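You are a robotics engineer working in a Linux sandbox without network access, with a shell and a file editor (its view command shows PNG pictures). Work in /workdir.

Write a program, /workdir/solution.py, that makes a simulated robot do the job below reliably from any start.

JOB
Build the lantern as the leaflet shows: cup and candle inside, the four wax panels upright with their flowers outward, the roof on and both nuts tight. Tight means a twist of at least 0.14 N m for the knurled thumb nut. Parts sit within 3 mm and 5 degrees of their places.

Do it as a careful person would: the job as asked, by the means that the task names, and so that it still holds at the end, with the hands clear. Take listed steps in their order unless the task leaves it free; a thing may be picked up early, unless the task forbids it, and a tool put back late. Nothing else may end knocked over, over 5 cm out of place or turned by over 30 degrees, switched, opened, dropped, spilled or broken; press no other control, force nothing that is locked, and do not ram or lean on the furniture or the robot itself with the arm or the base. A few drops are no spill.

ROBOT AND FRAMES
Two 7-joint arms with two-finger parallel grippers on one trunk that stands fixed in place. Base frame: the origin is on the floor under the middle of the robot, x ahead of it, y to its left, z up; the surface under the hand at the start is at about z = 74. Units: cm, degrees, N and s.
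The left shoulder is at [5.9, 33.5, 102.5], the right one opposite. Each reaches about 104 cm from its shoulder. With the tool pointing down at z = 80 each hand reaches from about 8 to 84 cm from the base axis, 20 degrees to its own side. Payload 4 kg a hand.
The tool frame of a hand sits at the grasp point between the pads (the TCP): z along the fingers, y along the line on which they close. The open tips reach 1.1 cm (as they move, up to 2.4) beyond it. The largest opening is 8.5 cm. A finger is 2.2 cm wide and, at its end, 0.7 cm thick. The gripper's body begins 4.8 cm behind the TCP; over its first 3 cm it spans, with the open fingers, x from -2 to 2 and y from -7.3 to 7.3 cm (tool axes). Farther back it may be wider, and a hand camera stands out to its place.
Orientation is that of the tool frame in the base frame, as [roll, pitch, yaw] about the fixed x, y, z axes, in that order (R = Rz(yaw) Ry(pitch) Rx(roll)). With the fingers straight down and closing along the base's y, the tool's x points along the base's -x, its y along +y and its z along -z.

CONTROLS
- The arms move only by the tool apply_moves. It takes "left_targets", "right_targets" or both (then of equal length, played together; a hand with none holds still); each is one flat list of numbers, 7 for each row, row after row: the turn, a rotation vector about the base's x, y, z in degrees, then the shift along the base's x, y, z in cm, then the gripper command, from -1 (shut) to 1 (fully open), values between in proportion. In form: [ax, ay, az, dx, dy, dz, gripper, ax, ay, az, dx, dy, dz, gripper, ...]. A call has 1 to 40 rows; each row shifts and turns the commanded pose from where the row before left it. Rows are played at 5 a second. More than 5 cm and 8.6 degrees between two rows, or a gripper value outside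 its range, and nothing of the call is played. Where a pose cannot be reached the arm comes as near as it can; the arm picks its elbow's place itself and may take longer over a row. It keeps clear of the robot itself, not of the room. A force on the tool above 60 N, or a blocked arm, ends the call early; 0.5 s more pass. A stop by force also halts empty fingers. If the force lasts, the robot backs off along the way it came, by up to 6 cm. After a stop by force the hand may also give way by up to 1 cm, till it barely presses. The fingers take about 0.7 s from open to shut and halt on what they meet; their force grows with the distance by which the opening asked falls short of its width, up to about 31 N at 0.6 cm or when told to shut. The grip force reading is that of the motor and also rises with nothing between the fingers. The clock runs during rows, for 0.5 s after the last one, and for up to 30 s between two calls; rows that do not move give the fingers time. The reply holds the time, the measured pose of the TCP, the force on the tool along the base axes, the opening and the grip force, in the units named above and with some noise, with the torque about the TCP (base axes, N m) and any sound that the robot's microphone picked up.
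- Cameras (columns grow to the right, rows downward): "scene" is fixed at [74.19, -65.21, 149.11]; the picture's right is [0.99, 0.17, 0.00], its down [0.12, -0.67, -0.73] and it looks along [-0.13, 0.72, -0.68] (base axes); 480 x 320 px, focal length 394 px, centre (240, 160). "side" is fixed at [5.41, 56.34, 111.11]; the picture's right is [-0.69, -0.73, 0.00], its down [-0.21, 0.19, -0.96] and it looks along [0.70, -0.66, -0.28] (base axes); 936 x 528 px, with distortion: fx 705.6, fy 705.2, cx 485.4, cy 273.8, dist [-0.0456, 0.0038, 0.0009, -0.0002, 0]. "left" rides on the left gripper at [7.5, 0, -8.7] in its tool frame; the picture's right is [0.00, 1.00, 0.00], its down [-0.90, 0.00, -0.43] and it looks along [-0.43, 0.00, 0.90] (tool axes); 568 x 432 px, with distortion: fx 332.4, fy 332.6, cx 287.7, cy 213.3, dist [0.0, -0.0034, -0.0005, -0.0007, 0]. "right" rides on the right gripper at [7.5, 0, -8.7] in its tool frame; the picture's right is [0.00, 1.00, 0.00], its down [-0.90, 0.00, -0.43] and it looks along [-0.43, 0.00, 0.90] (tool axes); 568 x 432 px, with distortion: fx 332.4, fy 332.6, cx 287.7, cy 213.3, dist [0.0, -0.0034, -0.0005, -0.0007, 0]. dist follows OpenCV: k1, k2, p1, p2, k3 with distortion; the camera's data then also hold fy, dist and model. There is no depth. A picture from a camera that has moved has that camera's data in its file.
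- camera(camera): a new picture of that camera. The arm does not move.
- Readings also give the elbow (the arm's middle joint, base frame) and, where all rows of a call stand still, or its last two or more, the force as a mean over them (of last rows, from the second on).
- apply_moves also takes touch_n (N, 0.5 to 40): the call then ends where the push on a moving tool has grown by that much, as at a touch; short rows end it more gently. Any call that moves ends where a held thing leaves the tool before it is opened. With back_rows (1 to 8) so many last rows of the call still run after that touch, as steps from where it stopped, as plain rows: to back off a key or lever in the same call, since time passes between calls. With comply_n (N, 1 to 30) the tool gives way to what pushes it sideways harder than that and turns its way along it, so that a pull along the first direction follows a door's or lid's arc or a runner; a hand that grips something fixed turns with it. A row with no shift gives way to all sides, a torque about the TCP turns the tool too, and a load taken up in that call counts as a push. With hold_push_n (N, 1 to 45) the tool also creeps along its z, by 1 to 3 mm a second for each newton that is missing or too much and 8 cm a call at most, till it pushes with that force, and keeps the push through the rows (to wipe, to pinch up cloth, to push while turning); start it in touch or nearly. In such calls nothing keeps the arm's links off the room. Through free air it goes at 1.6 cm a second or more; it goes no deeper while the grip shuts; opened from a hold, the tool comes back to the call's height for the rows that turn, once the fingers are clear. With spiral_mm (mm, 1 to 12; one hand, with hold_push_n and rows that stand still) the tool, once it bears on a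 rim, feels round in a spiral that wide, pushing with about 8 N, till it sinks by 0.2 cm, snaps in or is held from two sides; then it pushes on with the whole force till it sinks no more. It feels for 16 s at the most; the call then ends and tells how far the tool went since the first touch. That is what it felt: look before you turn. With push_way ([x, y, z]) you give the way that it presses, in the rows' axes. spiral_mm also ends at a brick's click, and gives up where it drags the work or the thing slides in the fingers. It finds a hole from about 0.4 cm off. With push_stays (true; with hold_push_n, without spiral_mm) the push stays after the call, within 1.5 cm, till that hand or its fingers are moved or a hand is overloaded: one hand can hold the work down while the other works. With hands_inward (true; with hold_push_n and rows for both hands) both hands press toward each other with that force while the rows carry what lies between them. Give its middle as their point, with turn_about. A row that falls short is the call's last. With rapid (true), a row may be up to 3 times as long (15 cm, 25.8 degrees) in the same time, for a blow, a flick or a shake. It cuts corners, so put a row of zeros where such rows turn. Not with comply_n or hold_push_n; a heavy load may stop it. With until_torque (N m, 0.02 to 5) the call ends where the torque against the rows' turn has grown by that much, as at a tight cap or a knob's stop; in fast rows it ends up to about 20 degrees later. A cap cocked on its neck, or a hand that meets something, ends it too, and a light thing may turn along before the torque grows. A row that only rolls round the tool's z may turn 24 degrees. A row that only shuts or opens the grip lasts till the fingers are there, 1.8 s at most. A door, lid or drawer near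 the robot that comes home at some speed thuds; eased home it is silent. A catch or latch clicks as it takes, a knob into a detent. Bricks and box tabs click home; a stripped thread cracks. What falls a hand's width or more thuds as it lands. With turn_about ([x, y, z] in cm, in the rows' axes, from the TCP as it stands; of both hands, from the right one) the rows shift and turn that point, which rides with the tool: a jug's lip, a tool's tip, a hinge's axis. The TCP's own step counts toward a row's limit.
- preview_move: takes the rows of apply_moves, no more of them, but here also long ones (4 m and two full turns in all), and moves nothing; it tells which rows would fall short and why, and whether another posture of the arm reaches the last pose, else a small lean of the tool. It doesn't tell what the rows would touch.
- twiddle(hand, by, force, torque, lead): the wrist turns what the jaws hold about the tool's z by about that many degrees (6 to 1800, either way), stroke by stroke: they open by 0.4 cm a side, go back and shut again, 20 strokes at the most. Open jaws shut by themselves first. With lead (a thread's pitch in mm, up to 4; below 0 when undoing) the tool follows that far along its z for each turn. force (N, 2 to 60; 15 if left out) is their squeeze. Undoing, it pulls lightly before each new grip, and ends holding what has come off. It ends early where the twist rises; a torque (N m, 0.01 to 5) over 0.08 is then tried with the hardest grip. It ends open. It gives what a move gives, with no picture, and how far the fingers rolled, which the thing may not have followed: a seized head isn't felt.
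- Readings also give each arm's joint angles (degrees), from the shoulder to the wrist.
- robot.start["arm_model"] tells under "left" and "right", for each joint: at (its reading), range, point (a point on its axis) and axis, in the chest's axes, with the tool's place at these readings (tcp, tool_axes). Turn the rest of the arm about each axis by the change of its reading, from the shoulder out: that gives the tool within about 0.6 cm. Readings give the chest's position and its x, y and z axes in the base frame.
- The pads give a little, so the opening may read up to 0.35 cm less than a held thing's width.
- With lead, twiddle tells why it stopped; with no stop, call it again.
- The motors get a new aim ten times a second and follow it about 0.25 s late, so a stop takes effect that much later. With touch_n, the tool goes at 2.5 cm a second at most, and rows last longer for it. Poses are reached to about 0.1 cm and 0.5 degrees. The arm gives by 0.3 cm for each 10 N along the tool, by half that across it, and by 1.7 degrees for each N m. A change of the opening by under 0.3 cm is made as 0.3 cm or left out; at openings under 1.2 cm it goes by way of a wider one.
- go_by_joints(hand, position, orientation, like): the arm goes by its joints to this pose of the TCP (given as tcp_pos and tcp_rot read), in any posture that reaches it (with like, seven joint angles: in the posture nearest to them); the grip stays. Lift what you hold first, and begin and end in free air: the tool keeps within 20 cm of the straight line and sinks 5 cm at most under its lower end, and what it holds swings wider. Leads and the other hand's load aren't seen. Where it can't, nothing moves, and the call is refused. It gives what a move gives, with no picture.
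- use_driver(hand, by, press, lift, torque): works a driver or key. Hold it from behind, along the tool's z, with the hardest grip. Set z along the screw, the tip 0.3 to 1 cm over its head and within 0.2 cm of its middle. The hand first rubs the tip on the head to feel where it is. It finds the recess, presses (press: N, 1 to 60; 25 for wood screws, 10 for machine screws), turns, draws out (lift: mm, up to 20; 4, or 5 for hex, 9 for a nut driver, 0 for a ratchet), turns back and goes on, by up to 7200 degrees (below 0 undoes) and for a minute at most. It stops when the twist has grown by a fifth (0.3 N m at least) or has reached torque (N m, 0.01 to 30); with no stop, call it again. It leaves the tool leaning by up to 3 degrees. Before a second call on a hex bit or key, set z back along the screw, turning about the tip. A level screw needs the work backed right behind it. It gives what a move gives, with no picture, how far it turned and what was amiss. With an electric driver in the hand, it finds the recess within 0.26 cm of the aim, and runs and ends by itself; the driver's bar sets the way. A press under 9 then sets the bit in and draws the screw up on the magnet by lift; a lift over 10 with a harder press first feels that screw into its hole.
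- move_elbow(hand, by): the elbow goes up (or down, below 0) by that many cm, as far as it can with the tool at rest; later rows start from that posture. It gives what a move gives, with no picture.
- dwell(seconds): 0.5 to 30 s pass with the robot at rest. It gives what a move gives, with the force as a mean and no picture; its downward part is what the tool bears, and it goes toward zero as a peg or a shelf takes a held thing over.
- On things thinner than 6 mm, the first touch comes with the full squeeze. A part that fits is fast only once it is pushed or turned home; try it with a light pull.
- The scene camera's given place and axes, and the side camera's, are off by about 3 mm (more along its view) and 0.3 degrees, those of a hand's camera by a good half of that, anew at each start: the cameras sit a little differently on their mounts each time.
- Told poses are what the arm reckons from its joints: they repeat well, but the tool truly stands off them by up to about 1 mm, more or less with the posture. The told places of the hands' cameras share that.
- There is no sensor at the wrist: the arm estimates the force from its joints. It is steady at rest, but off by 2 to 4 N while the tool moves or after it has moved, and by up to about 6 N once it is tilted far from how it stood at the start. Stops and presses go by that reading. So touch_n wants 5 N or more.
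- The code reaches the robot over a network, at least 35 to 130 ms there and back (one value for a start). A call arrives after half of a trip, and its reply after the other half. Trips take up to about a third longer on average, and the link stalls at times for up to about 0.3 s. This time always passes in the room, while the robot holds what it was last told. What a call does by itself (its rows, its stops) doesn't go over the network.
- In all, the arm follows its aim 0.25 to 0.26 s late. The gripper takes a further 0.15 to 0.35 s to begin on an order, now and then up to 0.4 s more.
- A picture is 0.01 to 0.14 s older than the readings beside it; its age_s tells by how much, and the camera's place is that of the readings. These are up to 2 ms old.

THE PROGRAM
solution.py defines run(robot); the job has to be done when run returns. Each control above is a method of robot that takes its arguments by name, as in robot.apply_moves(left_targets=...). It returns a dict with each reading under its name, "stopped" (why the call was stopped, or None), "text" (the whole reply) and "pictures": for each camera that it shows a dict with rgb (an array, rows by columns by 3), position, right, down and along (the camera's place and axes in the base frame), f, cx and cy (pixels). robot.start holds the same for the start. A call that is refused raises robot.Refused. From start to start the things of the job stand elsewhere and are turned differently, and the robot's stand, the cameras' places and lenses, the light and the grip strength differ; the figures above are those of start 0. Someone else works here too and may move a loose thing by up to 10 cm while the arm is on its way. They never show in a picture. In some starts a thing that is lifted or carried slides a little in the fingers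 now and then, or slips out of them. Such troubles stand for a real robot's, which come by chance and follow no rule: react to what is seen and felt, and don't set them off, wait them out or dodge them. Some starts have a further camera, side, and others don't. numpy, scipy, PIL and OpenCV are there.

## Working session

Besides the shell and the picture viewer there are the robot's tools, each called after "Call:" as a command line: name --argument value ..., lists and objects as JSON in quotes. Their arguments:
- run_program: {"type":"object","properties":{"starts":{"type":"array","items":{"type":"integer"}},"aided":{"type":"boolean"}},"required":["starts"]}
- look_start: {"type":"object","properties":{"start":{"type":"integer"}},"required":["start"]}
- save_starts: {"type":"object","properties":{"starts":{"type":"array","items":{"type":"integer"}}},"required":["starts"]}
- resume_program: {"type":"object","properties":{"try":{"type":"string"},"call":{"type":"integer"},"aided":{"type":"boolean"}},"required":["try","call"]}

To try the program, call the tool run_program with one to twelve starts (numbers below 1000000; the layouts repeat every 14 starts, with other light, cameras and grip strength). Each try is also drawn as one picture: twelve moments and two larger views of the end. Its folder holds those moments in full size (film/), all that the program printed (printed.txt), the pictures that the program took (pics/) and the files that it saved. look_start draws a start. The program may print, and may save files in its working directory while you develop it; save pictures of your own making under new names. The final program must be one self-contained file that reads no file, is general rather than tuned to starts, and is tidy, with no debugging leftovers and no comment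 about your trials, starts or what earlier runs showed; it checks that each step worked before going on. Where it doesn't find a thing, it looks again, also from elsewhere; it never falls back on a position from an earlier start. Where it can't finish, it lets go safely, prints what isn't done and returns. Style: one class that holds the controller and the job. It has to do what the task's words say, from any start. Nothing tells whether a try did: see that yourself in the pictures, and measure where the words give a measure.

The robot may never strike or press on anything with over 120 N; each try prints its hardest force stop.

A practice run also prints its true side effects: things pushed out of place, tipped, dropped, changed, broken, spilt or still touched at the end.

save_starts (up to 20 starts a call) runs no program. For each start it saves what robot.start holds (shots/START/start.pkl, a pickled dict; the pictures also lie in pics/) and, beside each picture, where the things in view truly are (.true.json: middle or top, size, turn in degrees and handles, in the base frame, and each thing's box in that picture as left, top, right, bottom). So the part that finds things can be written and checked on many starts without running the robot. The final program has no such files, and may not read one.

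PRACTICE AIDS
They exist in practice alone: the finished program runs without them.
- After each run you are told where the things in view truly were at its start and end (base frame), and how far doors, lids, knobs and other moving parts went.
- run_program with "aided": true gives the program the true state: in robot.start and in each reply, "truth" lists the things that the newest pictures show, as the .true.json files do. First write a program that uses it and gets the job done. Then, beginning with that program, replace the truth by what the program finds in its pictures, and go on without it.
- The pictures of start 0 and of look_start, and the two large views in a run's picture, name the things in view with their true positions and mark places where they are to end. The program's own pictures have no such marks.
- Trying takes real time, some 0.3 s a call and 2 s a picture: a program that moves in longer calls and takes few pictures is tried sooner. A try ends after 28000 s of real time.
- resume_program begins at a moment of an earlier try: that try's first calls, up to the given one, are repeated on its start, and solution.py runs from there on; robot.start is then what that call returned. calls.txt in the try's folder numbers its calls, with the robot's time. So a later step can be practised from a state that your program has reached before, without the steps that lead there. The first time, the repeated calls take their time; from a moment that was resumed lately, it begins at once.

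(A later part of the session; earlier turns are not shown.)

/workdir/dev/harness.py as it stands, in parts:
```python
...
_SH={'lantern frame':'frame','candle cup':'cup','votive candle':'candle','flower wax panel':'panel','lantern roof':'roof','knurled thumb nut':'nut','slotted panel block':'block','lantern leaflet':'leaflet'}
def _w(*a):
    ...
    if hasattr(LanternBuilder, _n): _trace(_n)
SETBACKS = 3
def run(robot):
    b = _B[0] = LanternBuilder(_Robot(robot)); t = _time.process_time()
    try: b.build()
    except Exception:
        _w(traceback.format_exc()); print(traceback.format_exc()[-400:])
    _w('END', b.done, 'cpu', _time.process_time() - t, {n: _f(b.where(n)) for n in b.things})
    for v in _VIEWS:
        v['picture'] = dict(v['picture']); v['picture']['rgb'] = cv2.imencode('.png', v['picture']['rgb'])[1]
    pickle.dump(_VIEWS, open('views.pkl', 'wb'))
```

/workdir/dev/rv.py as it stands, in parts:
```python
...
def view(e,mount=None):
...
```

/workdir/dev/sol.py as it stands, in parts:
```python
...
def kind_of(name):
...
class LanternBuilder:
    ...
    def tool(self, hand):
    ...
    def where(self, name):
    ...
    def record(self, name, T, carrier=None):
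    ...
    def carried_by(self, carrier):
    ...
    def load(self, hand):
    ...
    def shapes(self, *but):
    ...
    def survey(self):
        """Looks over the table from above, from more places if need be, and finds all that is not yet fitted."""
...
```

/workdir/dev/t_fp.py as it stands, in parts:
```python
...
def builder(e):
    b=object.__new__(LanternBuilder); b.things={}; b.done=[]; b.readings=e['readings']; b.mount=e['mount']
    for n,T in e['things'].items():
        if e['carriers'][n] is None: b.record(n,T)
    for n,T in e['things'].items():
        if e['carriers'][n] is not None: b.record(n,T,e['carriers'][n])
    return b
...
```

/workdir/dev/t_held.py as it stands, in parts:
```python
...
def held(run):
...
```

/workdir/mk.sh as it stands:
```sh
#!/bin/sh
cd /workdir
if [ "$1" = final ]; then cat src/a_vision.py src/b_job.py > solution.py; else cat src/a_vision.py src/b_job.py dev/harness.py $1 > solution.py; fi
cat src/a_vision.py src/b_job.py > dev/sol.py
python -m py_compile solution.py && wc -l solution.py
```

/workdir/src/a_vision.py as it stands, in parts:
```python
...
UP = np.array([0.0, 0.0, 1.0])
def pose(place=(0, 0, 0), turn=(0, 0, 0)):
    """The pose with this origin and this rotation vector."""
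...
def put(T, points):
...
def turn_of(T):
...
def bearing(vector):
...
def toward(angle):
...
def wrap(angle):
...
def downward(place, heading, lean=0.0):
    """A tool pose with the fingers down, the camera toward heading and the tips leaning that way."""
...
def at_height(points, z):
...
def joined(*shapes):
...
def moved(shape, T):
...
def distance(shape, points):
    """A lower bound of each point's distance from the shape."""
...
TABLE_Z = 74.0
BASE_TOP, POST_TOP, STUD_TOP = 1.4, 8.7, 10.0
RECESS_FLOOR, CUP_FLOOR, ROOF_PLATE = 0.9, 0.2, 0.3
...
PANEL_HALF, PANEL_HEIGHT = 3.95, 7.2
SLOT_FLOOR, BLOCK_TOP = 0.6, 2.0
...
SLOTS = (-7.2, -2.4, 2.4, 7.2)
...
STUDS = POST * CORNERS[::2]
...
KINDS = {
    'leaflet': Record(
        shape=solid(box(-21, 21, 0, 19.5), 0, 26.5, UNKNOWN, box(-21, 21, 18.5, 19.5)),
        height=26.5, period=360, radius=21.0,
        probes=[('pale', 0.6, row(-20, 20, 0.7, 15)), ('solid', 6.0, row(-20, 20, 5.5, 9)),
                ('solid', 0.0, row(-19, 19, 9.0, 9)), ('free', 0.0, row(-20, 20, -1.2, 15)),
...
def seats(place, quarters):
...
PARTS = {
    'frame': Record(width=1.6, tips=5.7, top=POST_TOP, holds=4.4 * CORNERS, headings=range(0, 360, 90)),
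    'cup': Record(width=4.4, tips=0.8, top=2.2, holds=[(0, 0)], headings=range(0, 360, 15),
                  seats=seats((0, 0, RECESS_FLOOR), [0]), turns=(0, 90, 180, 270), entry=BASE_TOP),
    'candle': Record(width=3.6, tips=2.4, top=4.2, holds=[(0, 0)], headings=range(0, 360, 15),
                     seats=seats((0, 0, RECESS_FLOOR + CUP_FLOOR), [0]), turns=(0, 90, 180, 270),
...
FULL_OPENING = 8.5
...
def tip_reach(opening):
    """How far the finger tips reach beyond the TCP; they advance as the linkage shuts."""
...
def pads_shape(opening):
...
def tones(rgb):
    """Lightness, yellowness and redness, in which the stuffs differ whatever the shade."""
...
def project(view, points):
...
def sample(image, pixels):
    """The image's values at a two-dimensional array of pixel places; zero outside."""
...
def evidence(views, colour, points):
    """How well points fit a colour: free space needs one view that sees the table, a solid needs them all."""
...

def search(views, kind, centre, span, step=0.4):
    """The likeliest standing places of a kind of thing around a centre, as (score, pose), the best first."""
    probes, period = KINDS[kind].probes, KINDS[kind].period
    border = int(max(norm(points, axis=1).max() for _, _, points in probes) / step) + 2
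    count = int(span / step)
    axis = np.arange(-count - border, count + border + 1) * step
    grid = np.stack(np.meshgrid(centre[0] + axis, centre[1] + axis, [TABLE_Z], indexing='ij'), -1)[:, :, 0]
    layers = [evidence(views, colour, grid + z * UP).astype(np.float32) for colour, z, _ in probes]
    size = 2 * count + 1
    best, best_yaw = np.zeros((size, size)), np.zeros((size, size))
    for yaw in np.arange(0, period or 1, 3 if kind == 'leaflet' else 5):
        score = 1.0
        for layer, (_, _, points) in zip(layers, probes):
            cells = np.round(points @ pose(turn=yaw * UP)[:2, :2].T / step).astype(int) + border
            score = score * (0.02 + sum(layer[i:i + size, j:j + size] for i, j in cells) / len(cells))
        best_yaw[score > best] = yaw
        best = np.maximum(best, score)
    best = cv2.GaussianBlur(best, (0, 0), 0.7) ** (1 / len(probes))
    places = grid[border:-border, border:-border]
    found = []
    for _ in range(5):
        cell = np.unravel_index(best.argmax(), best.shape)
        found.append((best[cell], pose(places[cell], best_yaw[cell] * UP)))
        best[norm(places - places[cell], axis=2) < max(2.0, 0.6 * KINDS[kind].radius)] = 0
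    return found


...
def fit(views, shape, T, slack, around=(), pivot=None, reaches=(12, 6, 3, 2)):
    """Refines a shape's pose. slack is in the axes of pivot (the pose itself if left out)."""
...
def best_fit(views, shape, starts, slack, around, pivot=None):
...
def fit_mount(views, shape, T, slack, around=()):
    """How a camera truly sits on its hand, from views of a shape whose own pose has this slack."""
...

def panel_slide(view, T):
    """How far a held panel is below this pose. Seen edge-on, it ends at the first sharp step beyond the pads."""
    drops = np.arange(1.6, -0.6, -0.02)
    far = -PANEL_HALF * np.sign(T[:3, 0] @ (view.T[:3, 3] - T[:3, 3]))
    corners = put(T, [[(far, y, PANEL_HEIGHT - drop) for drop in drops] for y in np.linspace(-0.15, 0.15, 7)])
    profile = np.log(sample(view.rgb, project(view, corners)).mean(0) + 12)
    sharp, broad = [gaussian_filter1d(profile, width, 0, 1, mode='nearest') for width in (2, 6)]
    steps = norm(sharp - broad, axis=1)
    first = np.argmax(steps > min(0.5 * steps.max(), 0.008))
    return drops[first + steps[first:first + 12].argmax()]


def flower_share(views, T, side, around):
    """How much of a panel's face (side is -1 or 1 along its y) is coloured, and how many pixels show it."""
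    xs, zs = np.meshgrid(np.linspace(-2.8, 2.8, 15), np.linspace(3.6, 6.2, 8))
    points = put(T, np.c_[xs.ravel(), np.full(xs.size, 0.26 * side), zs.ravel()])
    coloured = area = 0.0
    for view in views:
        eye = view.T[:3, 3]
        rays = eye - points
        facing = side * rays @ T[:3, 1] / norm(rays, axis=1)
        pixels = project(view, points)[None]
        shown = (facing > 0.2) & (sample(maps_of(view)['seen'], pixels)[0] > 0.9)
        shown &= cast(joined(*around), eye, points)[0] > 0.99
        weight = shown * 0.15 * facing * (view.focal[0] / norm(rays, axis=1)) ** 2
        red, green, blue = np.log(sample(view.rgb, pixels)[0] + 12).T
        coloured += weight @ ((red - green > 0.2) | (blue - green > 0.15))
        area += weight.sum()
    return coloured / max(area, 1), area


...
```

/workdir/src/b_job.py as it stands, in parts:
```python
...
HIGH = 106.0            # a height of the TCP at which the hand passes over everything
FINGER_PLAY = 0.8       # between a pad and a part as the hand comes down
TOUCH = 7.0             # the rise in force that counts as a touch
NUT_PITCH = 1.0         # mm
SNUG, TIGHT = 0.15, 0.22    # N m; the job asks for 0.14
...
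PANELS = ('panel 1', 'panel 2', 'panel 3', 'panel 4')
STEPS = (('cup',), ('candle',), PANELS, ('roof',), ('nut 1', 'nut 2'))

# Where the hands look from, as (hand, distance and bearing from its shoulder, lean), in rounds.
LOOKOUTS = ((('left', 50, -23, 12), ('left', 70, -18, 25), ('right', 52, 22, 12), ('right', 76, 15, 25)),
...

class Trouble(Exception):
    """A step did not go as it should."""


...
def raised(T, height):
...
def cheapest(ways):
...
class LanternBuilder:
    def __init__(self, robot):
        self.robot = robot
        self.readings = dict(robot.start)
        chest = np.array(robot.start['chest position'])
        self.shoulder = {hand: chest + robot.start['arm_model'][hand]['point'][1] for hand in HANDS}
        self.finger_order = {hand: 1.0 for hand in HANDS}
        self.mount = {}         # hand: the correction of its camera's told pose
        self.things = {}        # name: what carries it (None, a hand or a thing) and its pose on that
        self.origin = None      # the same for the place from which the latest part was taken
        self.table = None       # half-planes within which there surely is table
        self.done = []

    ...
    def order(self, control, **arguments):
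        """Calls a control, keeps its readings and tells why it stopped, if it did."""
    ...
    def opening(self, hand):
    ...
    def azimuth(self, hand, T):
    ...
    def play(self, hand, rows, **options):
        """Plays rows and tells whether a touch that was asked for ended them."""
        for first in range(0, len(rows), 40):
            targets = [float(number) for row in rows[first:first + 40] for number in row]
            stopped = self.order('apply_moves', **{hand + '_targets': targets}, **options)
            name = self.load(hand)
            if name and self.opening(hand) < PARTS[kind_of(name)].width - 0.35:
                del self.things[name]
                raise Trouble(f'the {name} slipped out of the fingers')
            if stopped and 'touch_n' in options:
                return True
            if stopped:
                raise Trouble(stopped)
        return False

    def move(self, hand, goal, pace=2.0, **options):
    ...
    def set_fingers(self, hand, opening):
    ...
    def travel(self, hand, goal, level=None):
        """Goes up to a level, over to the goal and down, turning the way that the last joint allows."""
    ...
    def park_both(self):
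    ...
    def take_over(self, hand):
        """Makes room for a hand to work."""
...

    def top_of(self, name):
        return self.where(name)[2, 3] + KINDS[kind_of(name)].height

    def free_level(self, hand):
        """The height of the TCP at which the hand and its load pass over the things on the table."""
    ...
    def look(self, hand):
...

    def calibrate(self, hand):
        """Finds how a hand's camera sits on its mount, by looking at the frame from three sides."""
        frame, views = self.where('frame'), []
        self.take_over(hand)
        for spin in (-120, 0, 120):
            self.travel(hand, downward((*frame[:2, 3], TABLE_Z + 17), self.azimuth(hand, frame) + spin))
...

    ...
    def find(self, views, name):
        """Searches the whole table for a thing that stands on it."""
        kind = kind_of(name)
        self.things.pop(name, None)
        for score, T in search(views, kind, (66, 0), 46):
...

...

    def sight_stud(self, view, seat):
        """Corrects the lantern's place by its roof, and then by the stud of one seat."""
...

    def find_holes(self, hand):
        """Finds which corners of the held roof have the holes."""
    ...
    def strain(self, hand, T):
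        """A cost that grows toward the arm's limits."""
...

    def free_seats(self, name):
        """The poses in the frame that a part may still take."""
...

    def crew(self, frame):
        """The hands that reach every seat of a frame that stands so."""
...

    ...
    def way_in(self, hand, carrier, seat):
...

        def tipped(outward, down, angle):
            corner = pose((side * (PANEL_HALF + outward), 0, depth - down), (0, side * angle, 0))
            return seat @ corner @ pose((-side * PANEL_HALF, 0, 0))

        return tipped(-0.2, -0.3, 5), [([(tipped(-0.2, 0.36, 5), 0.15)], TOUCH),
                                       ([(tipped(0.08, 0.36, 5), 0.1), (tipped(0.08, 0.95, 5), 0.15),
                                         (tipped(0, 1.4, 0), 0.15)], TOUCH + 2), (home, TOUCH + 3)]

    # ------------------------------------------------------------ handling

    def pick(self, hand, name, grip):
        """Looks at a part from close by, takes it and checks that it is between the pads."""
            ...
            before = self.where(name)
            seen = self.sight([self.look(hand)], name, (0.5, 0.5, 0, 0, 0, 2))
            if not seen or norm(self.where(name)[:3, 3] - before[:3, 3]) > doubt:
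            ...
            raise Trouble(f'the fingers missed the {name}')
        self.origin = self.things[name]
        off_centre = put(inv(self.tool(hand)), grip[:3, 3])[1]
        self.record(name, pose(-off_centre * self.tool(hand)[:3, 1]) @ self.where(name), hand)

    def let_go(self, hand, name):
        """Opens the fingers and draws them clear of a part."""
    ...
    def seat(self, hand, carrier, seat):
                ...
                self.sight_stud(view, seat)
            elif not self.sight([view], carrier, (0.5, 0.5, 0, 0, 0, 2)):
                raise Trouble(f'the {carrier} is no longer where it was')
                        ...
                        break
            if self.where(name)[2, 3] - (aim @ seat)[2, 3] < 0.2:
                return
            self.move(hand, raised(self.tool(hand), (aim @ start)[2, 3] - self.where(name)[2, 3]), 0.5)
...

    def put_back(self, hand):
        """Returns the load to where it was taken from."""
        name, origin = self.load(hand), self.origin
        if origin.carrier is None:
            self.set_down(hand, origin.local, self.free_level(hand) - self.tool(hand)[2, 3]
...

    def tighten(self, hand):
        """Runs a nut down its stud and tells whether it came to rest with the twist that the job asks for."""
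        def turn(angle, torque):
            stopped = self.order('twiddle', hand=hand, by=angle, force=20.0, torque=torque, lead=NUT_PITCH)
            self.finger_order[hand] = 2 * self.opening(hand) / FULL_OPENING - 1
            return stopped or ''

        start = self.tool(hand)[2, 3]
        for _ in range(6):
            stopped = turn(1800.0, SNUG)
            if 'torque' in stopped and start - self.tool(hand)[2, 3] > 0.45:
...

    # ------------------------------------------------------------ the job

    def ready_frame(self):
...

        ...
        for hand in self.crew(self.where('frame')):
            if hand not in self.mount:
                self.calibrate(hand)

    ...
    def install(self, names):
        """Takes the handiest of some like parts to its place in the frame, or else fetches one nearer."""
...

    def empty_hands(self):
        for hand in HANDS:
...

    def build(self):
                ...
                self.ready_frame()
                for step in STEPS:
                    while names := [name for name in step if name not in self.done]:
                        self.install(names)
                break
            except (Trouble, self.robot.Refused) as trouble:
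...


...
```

View /tmp/a.png

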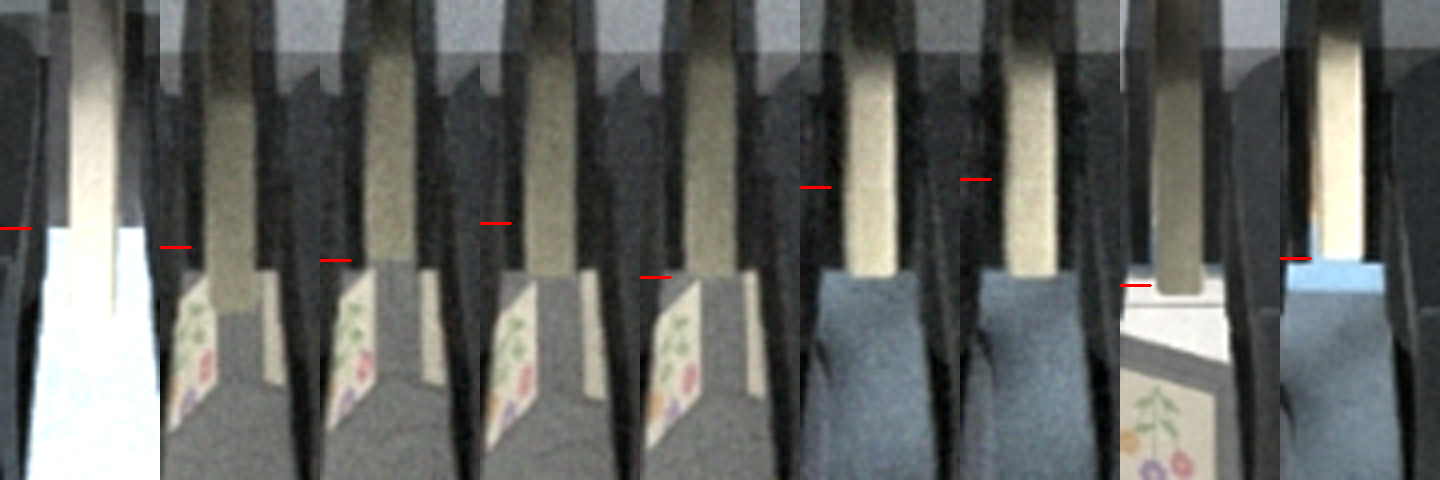

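```bash
cd /workdir/dev && cat > t_slide.py <<'E'
from t_held import *
import os
if not os.path.exists('/tmp/pan.pkl'):
  D=[]
  for d in sorted(glob.glob('/workdir/runs/01[045]*')):
    try: L=list(held(d.split('/')[-1]))
    except Exception: continue
    for V,i,e,n,c,t in L:
        if kind_of(n)!='panel' or t is None: continue
        v=view(e); T=e['things'][n]; pads=v.tool@pose((0,0,1.2))
        T=fit([v],KINDS['panel'].shape,T,(0.05,0.03,0,0.2,1.5,0.1),shapes(e,n),pads).T
        v.tones=None
        D.append((d[-3:],i,v,T,put(T,[0,0,3.6])[2]-t['centre'][2]))
  pickle.dump(D,open('/tmp/pan.pkl','wb'))
D=pickle.load(open('/tmp/pan.pkl','rb'))
def steps_of(view,T,W,wd):
    drops = np.arange(1.8, -0.6, -0.02)
    far = -PANEL_HALF * np.sign(T[:3, 0] @ (view.T[:3, 3] - T[:3, 3]))
    corners = put(inv(view.tool)@T, [(far,0,PANEL_HEIGHT-drop) for drop in drops])*[1,0,1]
    corners = put(view.tool, corners+np.linspace(-wd,wd,7)[:,None,None]*[0,1,0])
    profile = tones(sample(view.rgb, project(view, corners)).mean(0))*W
    sharp, broad = [gaussian_filter1d(profile, width, 0, 1, mode='nearest') for width in (2.5, 8)]
    return drops,norm(sharp - broad, axis=1)
for W,wd in (((1,1,1),.12),((1,2,1),.12),((1,2,1),.15)):
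    pk=[];nz=[];err=[]
    for r,i,v,T,true in D:
        dr,st=steps_of(v,T,W,wd); near=abs(dr-true)<.2; pk.append(st[near].max()); pre=dr>true+.4; nz.append(st[pre].max() if pre.any() else 0)
        first=np.argmax(st>0.45*st.max()); err.append(dr[first+st[first:first+12].argmax()]-true)
    pk,nz,err=map(np.array,(pk,nz,err)); o=np.argsort(pk/np.maximum(nz,1e-4))[:5]
    print(W,wd,'peak min',np.sort(pk)[:5],'noise max',np.sort(nz)[-5:],'worst',[(D[k][0],D[k][1],round(pk[k]/nz[k],1)) for k in o]); print('  err',np.sort(err)[[0,1,2,len(err)//2,-3,-2,-1]])
E
python t_slide.py
```

```text
(1, 1, 1) 0.12 peak min [0.013 0.018 0.019 0.02  0.02 ] noise max [0.008 0.008 0.008 0.008 0.01 ] worst [('210', 52, np.float64(1.7)), ('210', 51, np.float64(2.4)), ('210', 49, np.float64(2.6)), ('210', 48, np.float64(3.1)), ('210', 50, np.float64(3.3))]
  err [-0.159 -0.152 -0.135  0.014  0.109  0.117  1.066]
(1, 2, 1) 0.12 peak min [0.02  0.026 0.029 0.03  0.03 ] noise max [0.012 0.013 0.014 0.015 0.017] worst [('210', 52, np.float64(2.2)), ('210', 51, np.float64(2.3)), ('210', 49, np.float64(2.3)), ('210', 53, np.float64(2.5)), ('213', 30, np.float64(3.4))]
  err [-0.159 -0.152 -0.135  0.016  0.117  0.247  0.266]
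(1, 2, 1) 0.15 peak min [0.017 0.027 0.028 0.029 0.032] noise max [0.012 0.013 0.014 0.014 0.015] worst [('210', 52, np.float64(2.0)), ('210', 51, np.float64(2.3)), ('210', 49, np.float64(2.5)), ('210', 53, np.float64(2.7)), ('217', 52, np.float64(4.1))]
  err [-0.159 -0.152 -0.135  0.016  0.117  0.247  1.206]
```

```bash
cd /workdir/dev && sed -i 's/return drops,norm(sharp - broad, axis=1)/return drops,norm(sharp,axis=1)-norm(broad,axis=1)/' t_slide.py && python t_slide.py
```

```text
(1, 1, 1) 0.12 peak min [0.013 0.016 0.018 0.019 0.02 ] noise max [0.006 0.006 0.007 0.008 0.009] worst [('210', 52, np.float64(2.0)), ('210', 51, np.float64(2.6)), ('210', 49, np.float64(2.9)), ('210', 50, np.float64(3.4)), ('210', 53, np.float64(3.4))]
  err [-0.159 -0.152 -0.135  0.012  0.109  0.117  1.066]
(1, 2, 1) 0.12 peak min [0.02  0.024 0.028 0.029 0.03 ] noise max [0.011 0.012 0.012 0.012 0.017] worst [('210', 52, np.float64(2.3)), ('210', 49, np.float64(2.3)), ('210', 53, np.float64(2.4)), ('210', 51, np.float64(2.5)), ('210', 50, np.float64(3.7))]
  err [-0.159 -0.152 -0.135  0.012  0.103  0.109  0.117]
(1, 2, 1) 0.15 peak min [0.016 0.025 0.027 0.029 0.031] noise max [0.01  0.01  0.012 0.013 0.014] worst [('210', 52, np.float64(2.1)), ('210', 51, np.float64(2.4)), ('210', 49, np.float64(2.5)), ('210', 53, np.float64(2.6)), ('210', 50, np.float64(4.4))]
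  err [-0.159 -0.152 -0.135  0.014  0.117  0.12   1.206]
```

```bash
cd /workdir && python - <<'E'
p='src/a_vision.py'; s=open(p).read()
a=s.index('def panel_slide'); b=s.index('def flower_share')
s=s[:a]+'''def panel_slide(view, T):
    """How far a held panel is below this pose. Seen edge-on, it ends at the first sharp step beyond the pads."""
    drops = np.arange(1.8, -0.6, -0.02)
    far = -PANEL_HALF * np.sign(T[:3, 0] @ (view.T[:3, 3] - T[:3, 3]))
    corners = put(inv(view.tool) @ T, [(far, 0, PANEL_HEIGHT - drop) for drop in drops]) * [1, 0, 1]
    strip = put(view.tool, corners + np.linspace(-0.12, 0.12, 7)[:, None, None] * [0, 1, 0])
    profile = tones(sample(view.rgb, project(view, strip)).mean(0)) * [1, 2, 1]
    sharp, broad = [norm(gaussian_filter1d(profile, width, 0, 1, mode='nearest'), axis=1) for width in (2.5, 8)]
    steps = sharp - broad
    first = np.argmax(steps > 0.45 * steps.max())
    return drops[first + steps[first:first + 12].argmax()]


'''+s[b:]
open(p,'w').write(s)
E
./mk.sh; cd dev; cat > t_refind.py <<'E'
from t_fp import *
import re
for run in ('014_start210','014_start211','014_start213','014_start215','014_start217'):
    V=load(run); L=open(glob.glob(f'/workdir/runs/{run}*')[0]+'/log.txt').read()
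    for m in list(re.finditer(r'> survey.*?VIEW (\d+)',L,re.S))[1:]:
        a=int(m.group(1)); views=[view(e) for e in V[a:a+4]]; e=V[a]; b=builder(e)
        true=b.where('frame'); out=[]
        for sc,T in search(views,'frame',(66,0),46)[:4]:
            turn=min((0,90,180,270),key=lambda t:abs(wrap(bearing(T[:3,0])+t-bearing(true[:3,0]))))
            b.record('frame',T@pose(turn=turn*UP))
            m=fit(views,KINDS['frame'].shape,b.where('frame'),(.7,.7,0,0,0,3),[moved(KINDS[kind_of(n)].shape,b.where(n)) for n in b.carried_by('frame')])
            out.append(f'{sc:.2f}/{m.support:.2f} d{norm(m.T[:3,3]-true[:3,3]):.1f} t{turn}')
        print(run[-3:],a,len(b.carried_by('frame')),' | '.join(out))
E
python t_refind.py
```

```text
1261 solution.py
210 22 1 0.87/0.70 d0.1 t0 | 0.60/0.15 d39.6 t270 | 0.60/0.14 d43.7 t0 | 0.58/0.11 d39.5 t0
211 22 2 0.88/0.69 d0.1 t0 | 0.61/0.04 d35.5 t90 | 0.60/0.20 d44.3 t0 | 0.59/0.13 d42.5 t90
211 43 4 0.83/0.62 d0.2 t0 | 0.60/0.04 d37.0 t90 | 0.60/0.19 d44.6 t0 | 0.59/0.19 d42.9 t90
213 46 8 0.93/0.69 d0.2 t0 | 0.59/0.13 d40.6 t90 | 0.58/0.08 d40.0 t0 | 0.58/0.06 d40.0 t0
213 64 7 0.93/0.61 d0.0 t0 | 0.58/0.02 d42.1 t90 | 0.58/0.10 d37.5 t0 | 0.58/0.24 d41.0 t270
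215 25 3 0.83/0.71 d0.0 t0 | 0.59/0.19 d45.6 t180 | 0.59/0.11 d48.2 t0 | 0.58/0.09 d39.4 t90
215 30 3 0.83/0.75 d0.0 t0 | 0.59/0.18 d45.6 t180 | 0.58/0.07 d39.6 t90 | 0.58/0.07 d48.7 t180
217 25 2 0.81/0.81 d0.1 t180 | 0.62/0.12 d39.2 t180 | 0.61/0.11 d45.3 t180 | 0.58/0.08 d48.6 t180
```

```bash
cd /workdir && python - <<'E'
p='src/b_job.py'; s=open(p).read()
def rep(a,b):
    global s
    assert s.count(a)==1,(a,s.count(a)); s=s.replace(a,b)
def between(a,b,new):
    global s
    i=s.index(a); j=s.index(b,i); s=s[:i]+new+s[j:]
rep('''

class Trouble(Exception):''','''
# By what carries a thing: how far it may stray from where it is thought to be, and the poses to try first.
STRAYS = {None: Record(slack=(0.7, 0.7, 0, 0, 0, 3), starts=[pose()]),
          'block': Record(slack=(0.5, 0.2, 0, 1.5, 0, 1), starts=[pose(turn=(lean, 0, 0)) for lean in (0, -4, 4)]),
          'frame': Record(slack=(0.2, 0.2, 0.3, 1.5, 1.5, 1), starts=[pose(z * UP) for z in (0, 0.6, 1.2)])}


class Trouble(Exception):''')
rep('''        self.mount = {}         # hand: the correction of its camera's told pose
        self.things = {}        # name: what carries it (None, a hand or a thing) and its pose on that
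        self.origin = None      # the same for the place from which the latest part was taken
''','''        self.mount = {}         # hand: the correction of its camera's told pose
        self.calibrated = []    # the hands whose correction was refined over the frame
        self.things = {}        # name: what carries it (None, a hand or a thing) and its pose on that
        self.origin = {}        # kind: the same for the place outside the frame from which one was last taken
''')
between("    def calibrate(self, hand):","    def sight_stud(",'''    def calibrate_roughly(self, views):
        """Finds how a hand's camera sits on its mount from where the pads show, and corrects the views."""
        match = max((fit_mount([view], pads_shape(view.opening), view.tool, np.zeros(6)) for view in views),
                    key=attrgetter('support'))
        mount = match.mount if match.support > 0.5 else pose()
        for view in views:
            view.T = view.T @ mount
        return mount

    def calibrate(self, hand):
        """Refines how a hand's camera sits on its mount, by looking at the frame from three sides."""
        frame, views = self.where('frame'), []
        self.take_over(hand)
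        for spin in (-120, 0, 120):
            self.travel(hand, downward((*frame[:2, 3], TABLE_Z + 17), self.azimuth(hand, frame) + spin))
            self.set_fingers(hand, FULL_OPENING)
            views.append(self.look(hand))
        match = fit_mount(views, KINDS['frame'].shape, frame, STRAYS[None].slack, self.shapes('frame'))
        if match.support < 0.55:
            raise Trouble('the frame is no longer where it was')
        self.mount[hand] = self.mount[hand] @ match.mount
        self.calibrated.append(hand)
        self.record('frame', match.T)

    def sight(self, views, name, least=0.45):
        """Refines a thing's pose and tells whether it shows about where it is thought to be."""
        kind, carrier = KINDS[kind_of(name)], self.things[name].carrier
        slack = np.array(STRAYS[carrier].slack) * [1, 1, 1, 1, 1, kind.period > 0]
        starts = [self.where(name) @ start for start in STRAYS[carrier].starts]
        match = best_fit(views, kind.shape, starts, slack, self.shapes(name))
        if match.support >= least:
            self.record(name, match.T, carrier)
        return match.support >= least

    def find_on_table(self, views, name):
        """Searches the whole table for a thing that stands on it and tells whether it is there."""
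        kind, before = kind_of(name), self.things.get(name)
        others = self.shapes(name, *self.carried_by(name))
        for score, T in search(views, kind, (66, 0), 46):
            taken = others and distance(joined(*others), put(T, [[0, 0, 1.0]]))[0] < 0.7
            if score > (0.92 if kind == 'leaflet' else 0.73) and not taken:
                flipped = before and before.local[:3, 0] @ T[:3, 0] < 0
                self.record(name, T @ pose(turn=180 * UP) if flipped else T)
                if kind == 'leaflet' or self.sight(views, name, 0.3):
                    return True
        self.things.pop(name, None)
        if before:
            self.things[name] = before
        return False

    def find_in_frame(self, views, name):
        """Looks for a part at its free seats in the frame."""
        for seat in self.free_seats(name, turns=[0]):
            self.record(name, self.where('frame') @ seat, 'frame')
            if self.sight(views, name, 0.5):
                return
            del self.things[name]

    def find_panels(self, views, names):
        """Finds the panels that stand in the block."""
        colour, z, points = KINDS['panel'].probes[0]
        names = iter(names)
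        for y in SLOTS:
            poses = [self.where('block') @ pose((0, y, SLOT_FLOOR)) @ lean for lean in STRAYS['block'].starts]
            shares = [evidence(views, colour, put(T, at_height(points, z))[None]).mean() for T in poses]
            if max(shares) > 0.6 and (name := next(names, None)):
                self.record(name, poses[np.argmax(np.round(shares, 1))], 'block')

    def face_panel(self, views, name):
        """Turns what is known of a panel to agree with the side that has the flowers; tells whether that shows."""
        T = self.where(name)
        (front, front_area), (back, back_area) = [flower_share(views, T, side, self.shapes(name)) for side in (-1, 1)]
        if max(front_area, back_area) < 100:
            return False
        if (front < 0.08) if front_area > back_area else (back > 0.08):
            self.record(name, T @ pose(turn=180 * UP), self.things[name].carrier)
        return True

    def take_stock(self, views):
        """Finds the things anew in these views, except the parts that are fitted."""
        self.things = {name: self.things[name] for name in ('frame', *self.done) if self.done}
        framed = self.find_on_table(views, 'frame')
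        for name in ('leaflet', 'block', 'roof', 'cup', 'candle', 'nut 1', 'nut 2'):
            if name not in self.done:
                self.find_on_table(views, name)
        if 'block' in self.things:
            self.find_panels(views, [name for name in PANELS if name not in self.done])
        for name in self.next_parts():
            if framed and name not in self.things and kind_of(name) in self.origin:
                self.find_in_frame(views, name)
        for name in PANELS:
            if name in self.things and name not in self.done and not self.face_panel(views, name):
                del self.things[name]
        return framed and all(name in self.things for step in STEPS for name in step)

    def survey(self):
        """Looks over the table from above, from more places if something is not found."""
        views = []
        self.park_both()
        for lookouts in LOOKOUTS:
            for hand, places in lookouts.items():
                self.take_over(hand)
                self.set_fingers(hand, FULL_OPENING)
                for reach, angle, lean in places:
                    place = self.shoulder[hand] + reach * toward(angle)
                    self.travel(hand, downward((*place[:2], HIGH), angle, lean), HIGH)
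                    views.append(self.look(hand))
                if hand not in self.mount:
                    self.mount[hand] = self.calibrate_roughly(views[-len(places):])
            if self.take_stock(views) and 'leaflet' in self.things:
                break
        if self.table is None and len(self.things) > 3:
            corners = np.concatenate([shape.edges[:, 0] for shape in self.shapes()])
            self.table = ConvexHull(corners[corners[:, 2] < TABLE_Z + 1, :2]).equations

    def check_load(self, view, hand):
        """Measures how the load sits between the pads, in which it may have slid down or twisted."""
        name, pads = self.load(hand), self.tool(hand) @ pose((0, 0, 1.2))
        kind, T, around = kind_of(name), self.where(name), self.shapes(name)
        shape, turn = KINDS[kind].shape, {'panel': 0.2, 'roof': 3.0}.get(kind, 0.0)
        slack = (0.05, 0.05, 0, 0.2, 1.5, turn) if kind == 'panel' else (0.2, 0.1, 0, 0.3, 1, turn)
        if kind == 'panel':
            T = fit([view], shape, T, slack, around, pads).T
            slide = panel_slide(view, T)
        else:
            starts = [raised(T, -drop) for drop in (0, 0.6, 1.2)]
            slide = T[2, 3] - best_fit([view], shape, starts, (0, 0.1, 0.5, 0, 0, turn), around, pads).T[2, 3]
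        match = fit([view], shape, raised(T, -slide if abs(slide) > 0.2 else 0), slack, around, pads)
        if match.support < 0.4:
            raise Trouble(f'the {name} does not sit right in the fingers')
        self.record(name, match.T, hand)

    def inspect(self, hand, name, seat):
        """Checks from two places that a part which was just let go sits in its seat."""
        tool, middle = self.tool(hand), self.where('frame')[:3, 3]
        side = np.sign(tool[:3, 1] @ (middle + toward(self.azimuth(hand, tool) + 180) - tool[:3, 3]))
        views = [self.look(hand)]
        self.travel(hand, raised(tool @ pose((0, 8 * side, 0)), max(self.free_level(hand) - tool[2, 3], 0)))
        views.append(self.look(hand))
        self.sight(views, 'frame')
        if not self.sight(views, name, 0.35):
            raise Trouble(f'the {name} does not show in its seat')
        if kind_of(name) == 'panel':
            self.face_panel(views, name)
        error = inv(seat) @ self.things[name].local
        centre = KINDS[kind_of(name)].height / 2 * UP
        if norm(put(error, centre) - centre) > 0.3 or norm(turn_of(error)) > 5:
            raise Trouble(f'the {name} does not sit as it should')

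''')
between("# Where the hands look from","\n# By what carries",'''# Where the hands look from, in rounds: the distance and bearing from the shoulder, and the lean.
LOOKOUTS = ({'left': ((50, -23, 12), (70, -18, 25)), 'right': ((52, 22, 12), (76, 15, 25))},
            {'left': ((48, -48, 5), (56, -4, 15), (76, -32, 32)), 'right': ((46, 45, 5), (62, -3, 20), (74, 30, 32))})
''')
rep('''    def top_of(self, name):''','''    def next_parts(self):
        """The parts of the first step that is not finished."""
        return next(filter(None, ([name for name in step if name not in self.done] for step in STEPS)), [])

    def on_stud(self, name):
        thing = self.things[name]
        return (kind_of(name), thing.carrier) == ('nut', 'frame') and norm(STUDS - thing.local[:2, 3], axis=1).min() < 0.4

    def top_of(self, name):''')
between("    def free_seats(self, name):","    def crew(",'''    def free_seats(self, name, turns=None):
        """The poses in the frame that a part may take: at the seat that it is in, or else at the empty ones."""
        part = PARTS[kind_of(name)]
        users = [[other for other in self.carried_by('frame') if kind_of(other) == kind_of(name)
                  and norm(self.things[other].local[:2, 3] - seat[:2, 3]) < 2] for seat in part.seats]
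        wanted = [name] if [name] in users else []
        return [seat @ pose(turn=turn * UP) for seat, user in zip(part.seats, users) if user == wanted
                for turn in turns or part.turns]

''')
between("        def tipped(outward","    # ------------------------------------------------------------ handling",'''        def tipped(outward, down, angle):
            crossing = pose((side * (PANEL_HALF + outward), 0, depth), (0, side * angle, 0))
            return seat @ crossing @ pose((-side * PANEL_HALF, 0, -down))

        return tipped(-0.17, -0.3, 8), [([(tipped(-0.17, 0.36, 8), 0.15)], TOUCH),
                                        ([(tipped(0.12, 0.36, 8), 0.1), (tipped(0.14, 0.95, 5), 0.15),
                                          (tipped(0, 1.4, 0), 0.15)], TOUCH + 2), (home, TOUCH + 3)]

''')
rep("seen = self.sight([self.look(hand)], name, (0.5, 0.5, 0, 0, 0, 2))","seen = self.sight([self.look(hand)], name)")
rep('''        self.origin = self.things[name]
        off_centre = put(inv(self.tool(hand)), grip[:3, 3])[1]
        self.record(name, pose(-off_centre * self.tool(hand)[:3, 1]) @ self.where(name), hand)
''','''        if self.things[name].carrier != 'frame':
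            self.origin[kind_of(name)] = self.things[name]
        error = inv(self.tool(hand)) @ grip
        centred = pose(error[:3, 3] * [1, 0, 1], turn_of(error) * [0, 1, 0])
        self.record(name, self.tool(hand) @ centred @ inv(hold), hand)
''')
rep("elif not self.sight([view], carrier, (0.5, 0.5, 0, 0, 0, 2)):","elif not self.sight([view], carrier):")
rep('''            if self.where(name)[2, 3] - (aim @ seat)[2, 3] < 0.2:
''','''            if self.where(name)[2, 3] - (aim @ seat)[2, 3] < np.clip(start[2, 3] - seat[2, 3] - 1.4, 0.2, 1.3):
''')
rep("name, origin = self.load(hand), self.origin\n","name = self.load(hand)\n        origin = self.origin[kind_of(name)]\n")
between("    def tighten(self, hand):","    # ------------------------------------------------------------ the job",'''    def tighten(self, hand):
        """Runs a nut down its stud and tells whether it came to rest with the twist that the job asks for."""
        def resists(angle, torque):
            stopped = self.order('twiddle', hand=hand, by=angle, force=20.0, torque=torque, lead=NUT_PITCH)
            self.finger_order[hand] = 2 * self.opening(hand) / FULL_OPENING - 1
            return 'torque' in (stopped or '')

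        return any(resists(1800.0, SNUG) and (resists(120.0, TIGHT) or resists(60.0, SNUG)) for _ in range(6))

''')
rep("            if hand not in self.mount:\n                self.calibrate(hand)","            if hand not in self.calibrated:\n                self.calibrate(hand)")
between("        kind = kind_of(name)\n        self.pick(hand, name, grip)","    def empty_hands(",'''        kind, threaded = kind_of(name), self.on_stud(name)
        self.pick(hand, name, grip)
        if not KINDS[kind].period:
            self.record(name, pose(self.where(name)[:3, 3], bearing(grip[:3, 0]) * UP), hand)
        if kind == 'roof':
            self.find_holes(hand)
            _, seat = cheapest((self.strain(hand, self.where('frame') @ each @ inv(self.things[name].local)), each)
                               for each in self.free_seats(name))
        if not threaded:
            self.seat(hand, 'frame', seat)
        if kind == 'nut':
            seat = pose((*seat[:2, 3], POST_TOP + ROOF_PLATE))
        self.record(name, self.where('frame') @ seat, 'frame')
        tight = kind != 'nut' or self.tighten(hand)
        self.let_go(hand, name)
        if not tight:
            raise Trouble(f'the {name} does not get tight')
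        self.inspect(hand, name, seat)
        self.record(name, self.where('frame') @ seat, 'frame')
        self.done.append(name)

''')
rep('''                for step in STEPS:
                    while names := [name for name in step if name not in self.done]:
                        self.install(names)
''','''                while self.next_parts():
                    self.install(self.next_parts())
''')
open(p,'w').write(s)
E
grep -n "take_stock" -B1 -A3 src/b_job.py | head -5; sed -n '/def seat/,/def put_back/p' src/b_job.py
```

```text
312-
313:    def take_stock(self, views):
314-        """Finds the things anew in these views, except the parts that are fitted."""
315-        self.things = {name: self.things[name] for name in ('frame', *self.done) if self.done}
316-        framed = self.find_on_table(views, 'frame')
    def seat(self, hand, carrier, seat):
        """Carries the load to a seat in the frame or the block and lowers it in, taking aim anew if it sticks."""
        name = self.load(hand)
        kind = kind_of(name)
        rise = max(PARTS[kind].entry, POST_TOP) + 2.0 - seat[2, 3]
        aside = pose((-3.5 if kind == 'roof' else 0, 0, 0))
        for nudge in NUDGES:
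            self.travel(hand, raised(self.where(carrier) @ seat @ inv(self.things[name].local), rise) @ aside)
            view = self.look(hand)
            self.check_load(view, hand)
            if kind == 'nut':
                self.sight_stud(view, seat)
            elif not self.sight([view], carrier):
                raise Trouble(f'the {carrier} is no longer where it was')
            hold = self.things[name].local
            aim = pose(self.tool(hand)[:3, :2] @ nudge) @ self.where(carrier)
            start, stages = self.way_in(hand, carrier, seat)
            self.move(hand, raised(aim @ seat @ inv(hold), rise - 0.3))
            if self.approach(hand, aim @ start @ inv(hold), hold[:3, 3]):
                for way, force in stages:
                    if self.feel(hand, [(aim @ T @ inv(hold), pace) for T, pace in way], force):
                        break
            if self.where(name)[2, 3] - (aim @ seat)[2, 3] < np.clip(start[2, 3] - seat[2, 3] - 1.4, 0.2, 1.3):
                return
            self.move(hand, raised(self.tool(hand), (aim @ start)[2, 3] - self.where(name)[2, 3]), 0.5)
        raise Trouble(f'the {name} does not go into its seat')

    def put_back(self, hand):
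```

```bash
cd /workdir && python - <<'E'
p='src/b_job.py'; s=open(p).read()
def rep(a,b):
    global s
    assert s.count(a)==1,(a,s.count(a)); s=s.replace(a,b)
def between(a,b,new):
    global s
    i=s.index(a); j=s.index(b,i); s=s[:i]+new+s[j:]
between("    def find_on_table(","    def face_panel(",'''    def find_on_table(self, views, name):
        """Searches the whole table for a thing that stands on it and tells whether it is there."""
        kind, known = kind_of(name), dict(self.things)
        others = self.shapes(name, *self.carried_by(name))
        for score, T in search(views, kind, (66, 0), 46):
            taken = others and distance(joined(*others), put(T, [[0, 0, 1.0]]))[0] < 0.7
            if score > (0.92 if kind == 'leaflet' else 0.73) and not taken:
                flipped = name in known and known[name].local[:3, 0] @ T[:3, 0] < 0
                self.record(name, T @ pose(turn=180 * flipped * UP))
                if kind == 'leaflet' or self.sight(views, name, 0.3):
                    return True
        self.things = known
        return False

    def find_in_frame(self, views, name):
        """Looks for a part at its free seats in the frame."""
        for seat in self.free_seats(name, turns=[0]):
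            self.record(name, self.where('frame') @ seat, 'frame')
            if self.sight(views, name) and likeness(views, kind_of(name), self.where(name)) > 0.55:
                return
            del self.things[name]

    def find_panels(self, views, names):
        """Finds the panels that stand in the block."""
        names = iter(names)
        for y in SLOTS:
            poses = [self.where('block') @ pose((0, y, SLOT_FLOOR)) @ lean for lean in STRAYS['block'].starts]
            shares = np.round([likeness(views, 'panel', T) for T in poses], 1)
            if shares.max() > 0.6 and (name := next(names, None)):
                self.record(name, poses[shares.argmax()], 'block')

''')
between("    def take_stock(","    def check_load(",'''    def take_stock(self, views):
        """Finds the things anew in these views, except the parts that are fitted; tells which are missing."""
        self.things = {name: self.things[name] for name in ('frame', *self.done) if self.done}
        if not self.find_on_table(views, 'frame'):
            return ['frame']
        names = [name for name in ('leaflet', 'block', 'roof', 'cup', 'candle', *NUTS) if name not in self.done]
        for name in names:
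            self.find_on_table(views, name)
        panels = [name for name in PANELS if name not in self.done]
        if 'block' in self.things:
            self.find_panels(views, panels)
        for name in self.next_parts():
            if name not in self.things and kind_of(name) in self.origin:
                self.find_in_frame(views, name)
        for name in panels:
            if name in self.things and not self.face_panel(views, name):
                del self.things[name]
        return [name for name in names + panels if name not in self.things]

    def survey(self):
        """Looks over the table from above, from more places if something is not found."""
        views = []
        self.park_both()
        for lookouts in LOOKOUTS:
            for hand, places in lookouts.items():
                self.take_over(hand)
                self.set_fingers(hand, FULL_OPENING)
                for reach, angle, lean in places:
                    place = self.shoulder[hand] + reach * toward(angle)
                    self.travel(hand, downward((*place[:2], HIGH), angle, lean), HIGH)
                    views.append(self.look(hand))
                if hand not in self.mount:
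                    self.mount[hand] = self.calibrate_roughly(views[-len(places):])
            missing = self.take_stock(views)
            if not missing:
                break
        if 'frame' in missing:
            raise Trouble('the frame was not found')
        if self.table is None:
            corners = np.concatenate([shape.edges[:, 0] for shape in self.shapes()])
            self.table = ConvexHull(corners[corners[:, 2] < TABLE_Z + 1, :2]).equations

''')
rep("STEPS = (('cup',), ('candle',), PANELS, ('roof',), ('nut 1', 'nut 2'))","NUTS = ('nut 1', 'nut 2')\nSTEPS = (('cup',), ('candle',), PANELS, ('roof',), NUTS)")
rep('''        return any(resists(1800.0''','''        part = PARTS['nut']
        slide = self.tool(hand)[2, 3] - (TABLE_Z + part.seats[0][2, 3] + part.tips + tip_reach(part.width))
        if slide > 0.25:
            self.set_fingers(hand, part.width + FINGER_PLAY)
            self.move(hand, raised(self.tool(hand), -slide), 0.2)
        return any(resists(1800.0''')
rep('''        return (kind_of(name), thing.carrier) == ('nut', 'frame') and norm(STUDS - thing.local[:2, 3], axis=1).min() < 0.4
''','''        return name in NUTS and thing.carrier == 'frame' and norm(STUDS - thing.local[:2, 3], axis=1).min() < 0.4
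''')
open(p,'w').write(s)
p='src/a_vision.py'; s=open(p).read()
rep('''def search(views''','''def likeness(views, kind, T):
    """How well a thing's own colours show where it would be in this pose, from 0 to 1."""
    return min(evidence(views, colour, put(T, at_height(points, z))[None]).mean()
               for colour, z, points in KINDS[kind].probes if colour != 'free')


def search(views''')
open(p,'w').write(s)
p='dev/harness.py'; s=open(p).read()
rep("SETBACKS = 3\n",'''SETBACKS = 5
_ps0 = panel_slide
def panel_slide(*a):
    r = _ps0(*a); _w(f'      slide {r:.2f}'); return r
_fs0 = flower_share
def flower_share(*a):
    r = _fs0(*a); _w(f'      flowers side {a[2]} {r[0]:.2f} area {r[1]:.0f}'); return r
_insp = LanternBuilder.inspect
def _inspect(self, hand, name, seat):
    try: _insp(self, hand, name, seat)
    finally:
        if name in self.things:
            er = inv(seat) @ self.things[name].local; c = KINDS[kind_of(name)].height / 2 * UP
            _w(f'  INSPECT {name} {put(er, c) - c} {turn_of(er)}')
LanternBuilder.inspect = _inspect
def _verdict(robot):
    seen = {}
    for cam in ('scene',):
        tr = robot.camera(camera=cam).get('truth') or []
        tr = tr['things'] if isinstance(tr, dict) else tr
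    _w('FINAL', ' '.join(f"{_SH.get(t['name'])}{t['centre']}y{t['yaw']:.0f}" + (f"t{t['tilt']}" if t.get('tilt') else '') for t in tr))
''')
rep("    _w('END',","    _verdict(robot)\n    _w('END',")
open(p,'w').write(s)
E
./mk.sh && python -m pyflakes solution.py 2>/dev/null | head; cd dev; cat > t_stock.py <<'E'
from t_fp import *
import re,time
for run in sys.argv[1:]:
  for d in sorted(glob.glob(f'/workdir/runs/{run}*')):
    V=load(d.split('/')[-1]); L=open(d+'/log.txt').read()
    for m in re.finditer(r'> survey.*?VIEW (\d+)',L,re.S):
        a=int(m.group(1)); e=V[a]; b=builder(e); views=[view(x,np.eye(4)) for x in V[a:a+4]]
        b.done=[n for n,c in e['carriers'].items() if c=='frame']; b.origin={'cup':1,'candle':1,'panel':1,'roof':1,'nut':1}
        b.calibrate_roughly(views[:2]); b.calibrate_roughly(views[2:]); t=time.time()
        miss=b.take_stock(views); tr=[t_ for x in V[a:a+4] for t_ in x['truth']]
        err={n:min(norm(np.array(q['centre'])-put(b.where(n),[0,0,KINDS[kind_of(n)].height/2])) for q in tr) for n in b.things if n!='leaflet' and n not in b.done}
        print(d[-3:],a,'miss',miss,'worst',max(err,key=err.get),round(max(err.values()),2),[n for n in b.carried_by('frame') if n not in b.done],round(time.time()-t,1))
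E
python t_stock.py 014
```

```text
1367 solution.py
210 0 miss ['panel 3'] worst panel 4 0.22 [] 1.4
210 22 miss ['panel 3'] worst panel 4 0.21 [] 1.6
211 0 miss [] worst roof 0.15 [] 1.4
211 22 miss [] worst nut 2 0.18 [] 1.3
211 43 miss [] worst roof 0.17 [] 1.5
213 0 miss ['panel 2'] worst nut 2 0.16 [] 1.4
213 46 miss [] worst nut 1 0.13 [] 0.9
213 64 miss [] worst nut 1 0.14 ['nut 2'] 1.2
214 0 miss ['panel 4'] worst panel 1 0.16 [] 1.3
214 17 miss ['panel 4'] worst cup 0.12 [] 1.3
214 29 miss ['panel 4'] worst cup 0.15 [] 1.4
215 0 miss [] worst candle 0.13 [] 1.3
215 25 miss [] worst panel 3 0.24 [] 1.2
215 30 miss [] worst panel 3 0.22 [] 1.2
217 0 miss ['panel 4'] worst nut 2 0.21 [] 1.4
217 25 miss [] worst nut 2 0.17 [] 1.2
```

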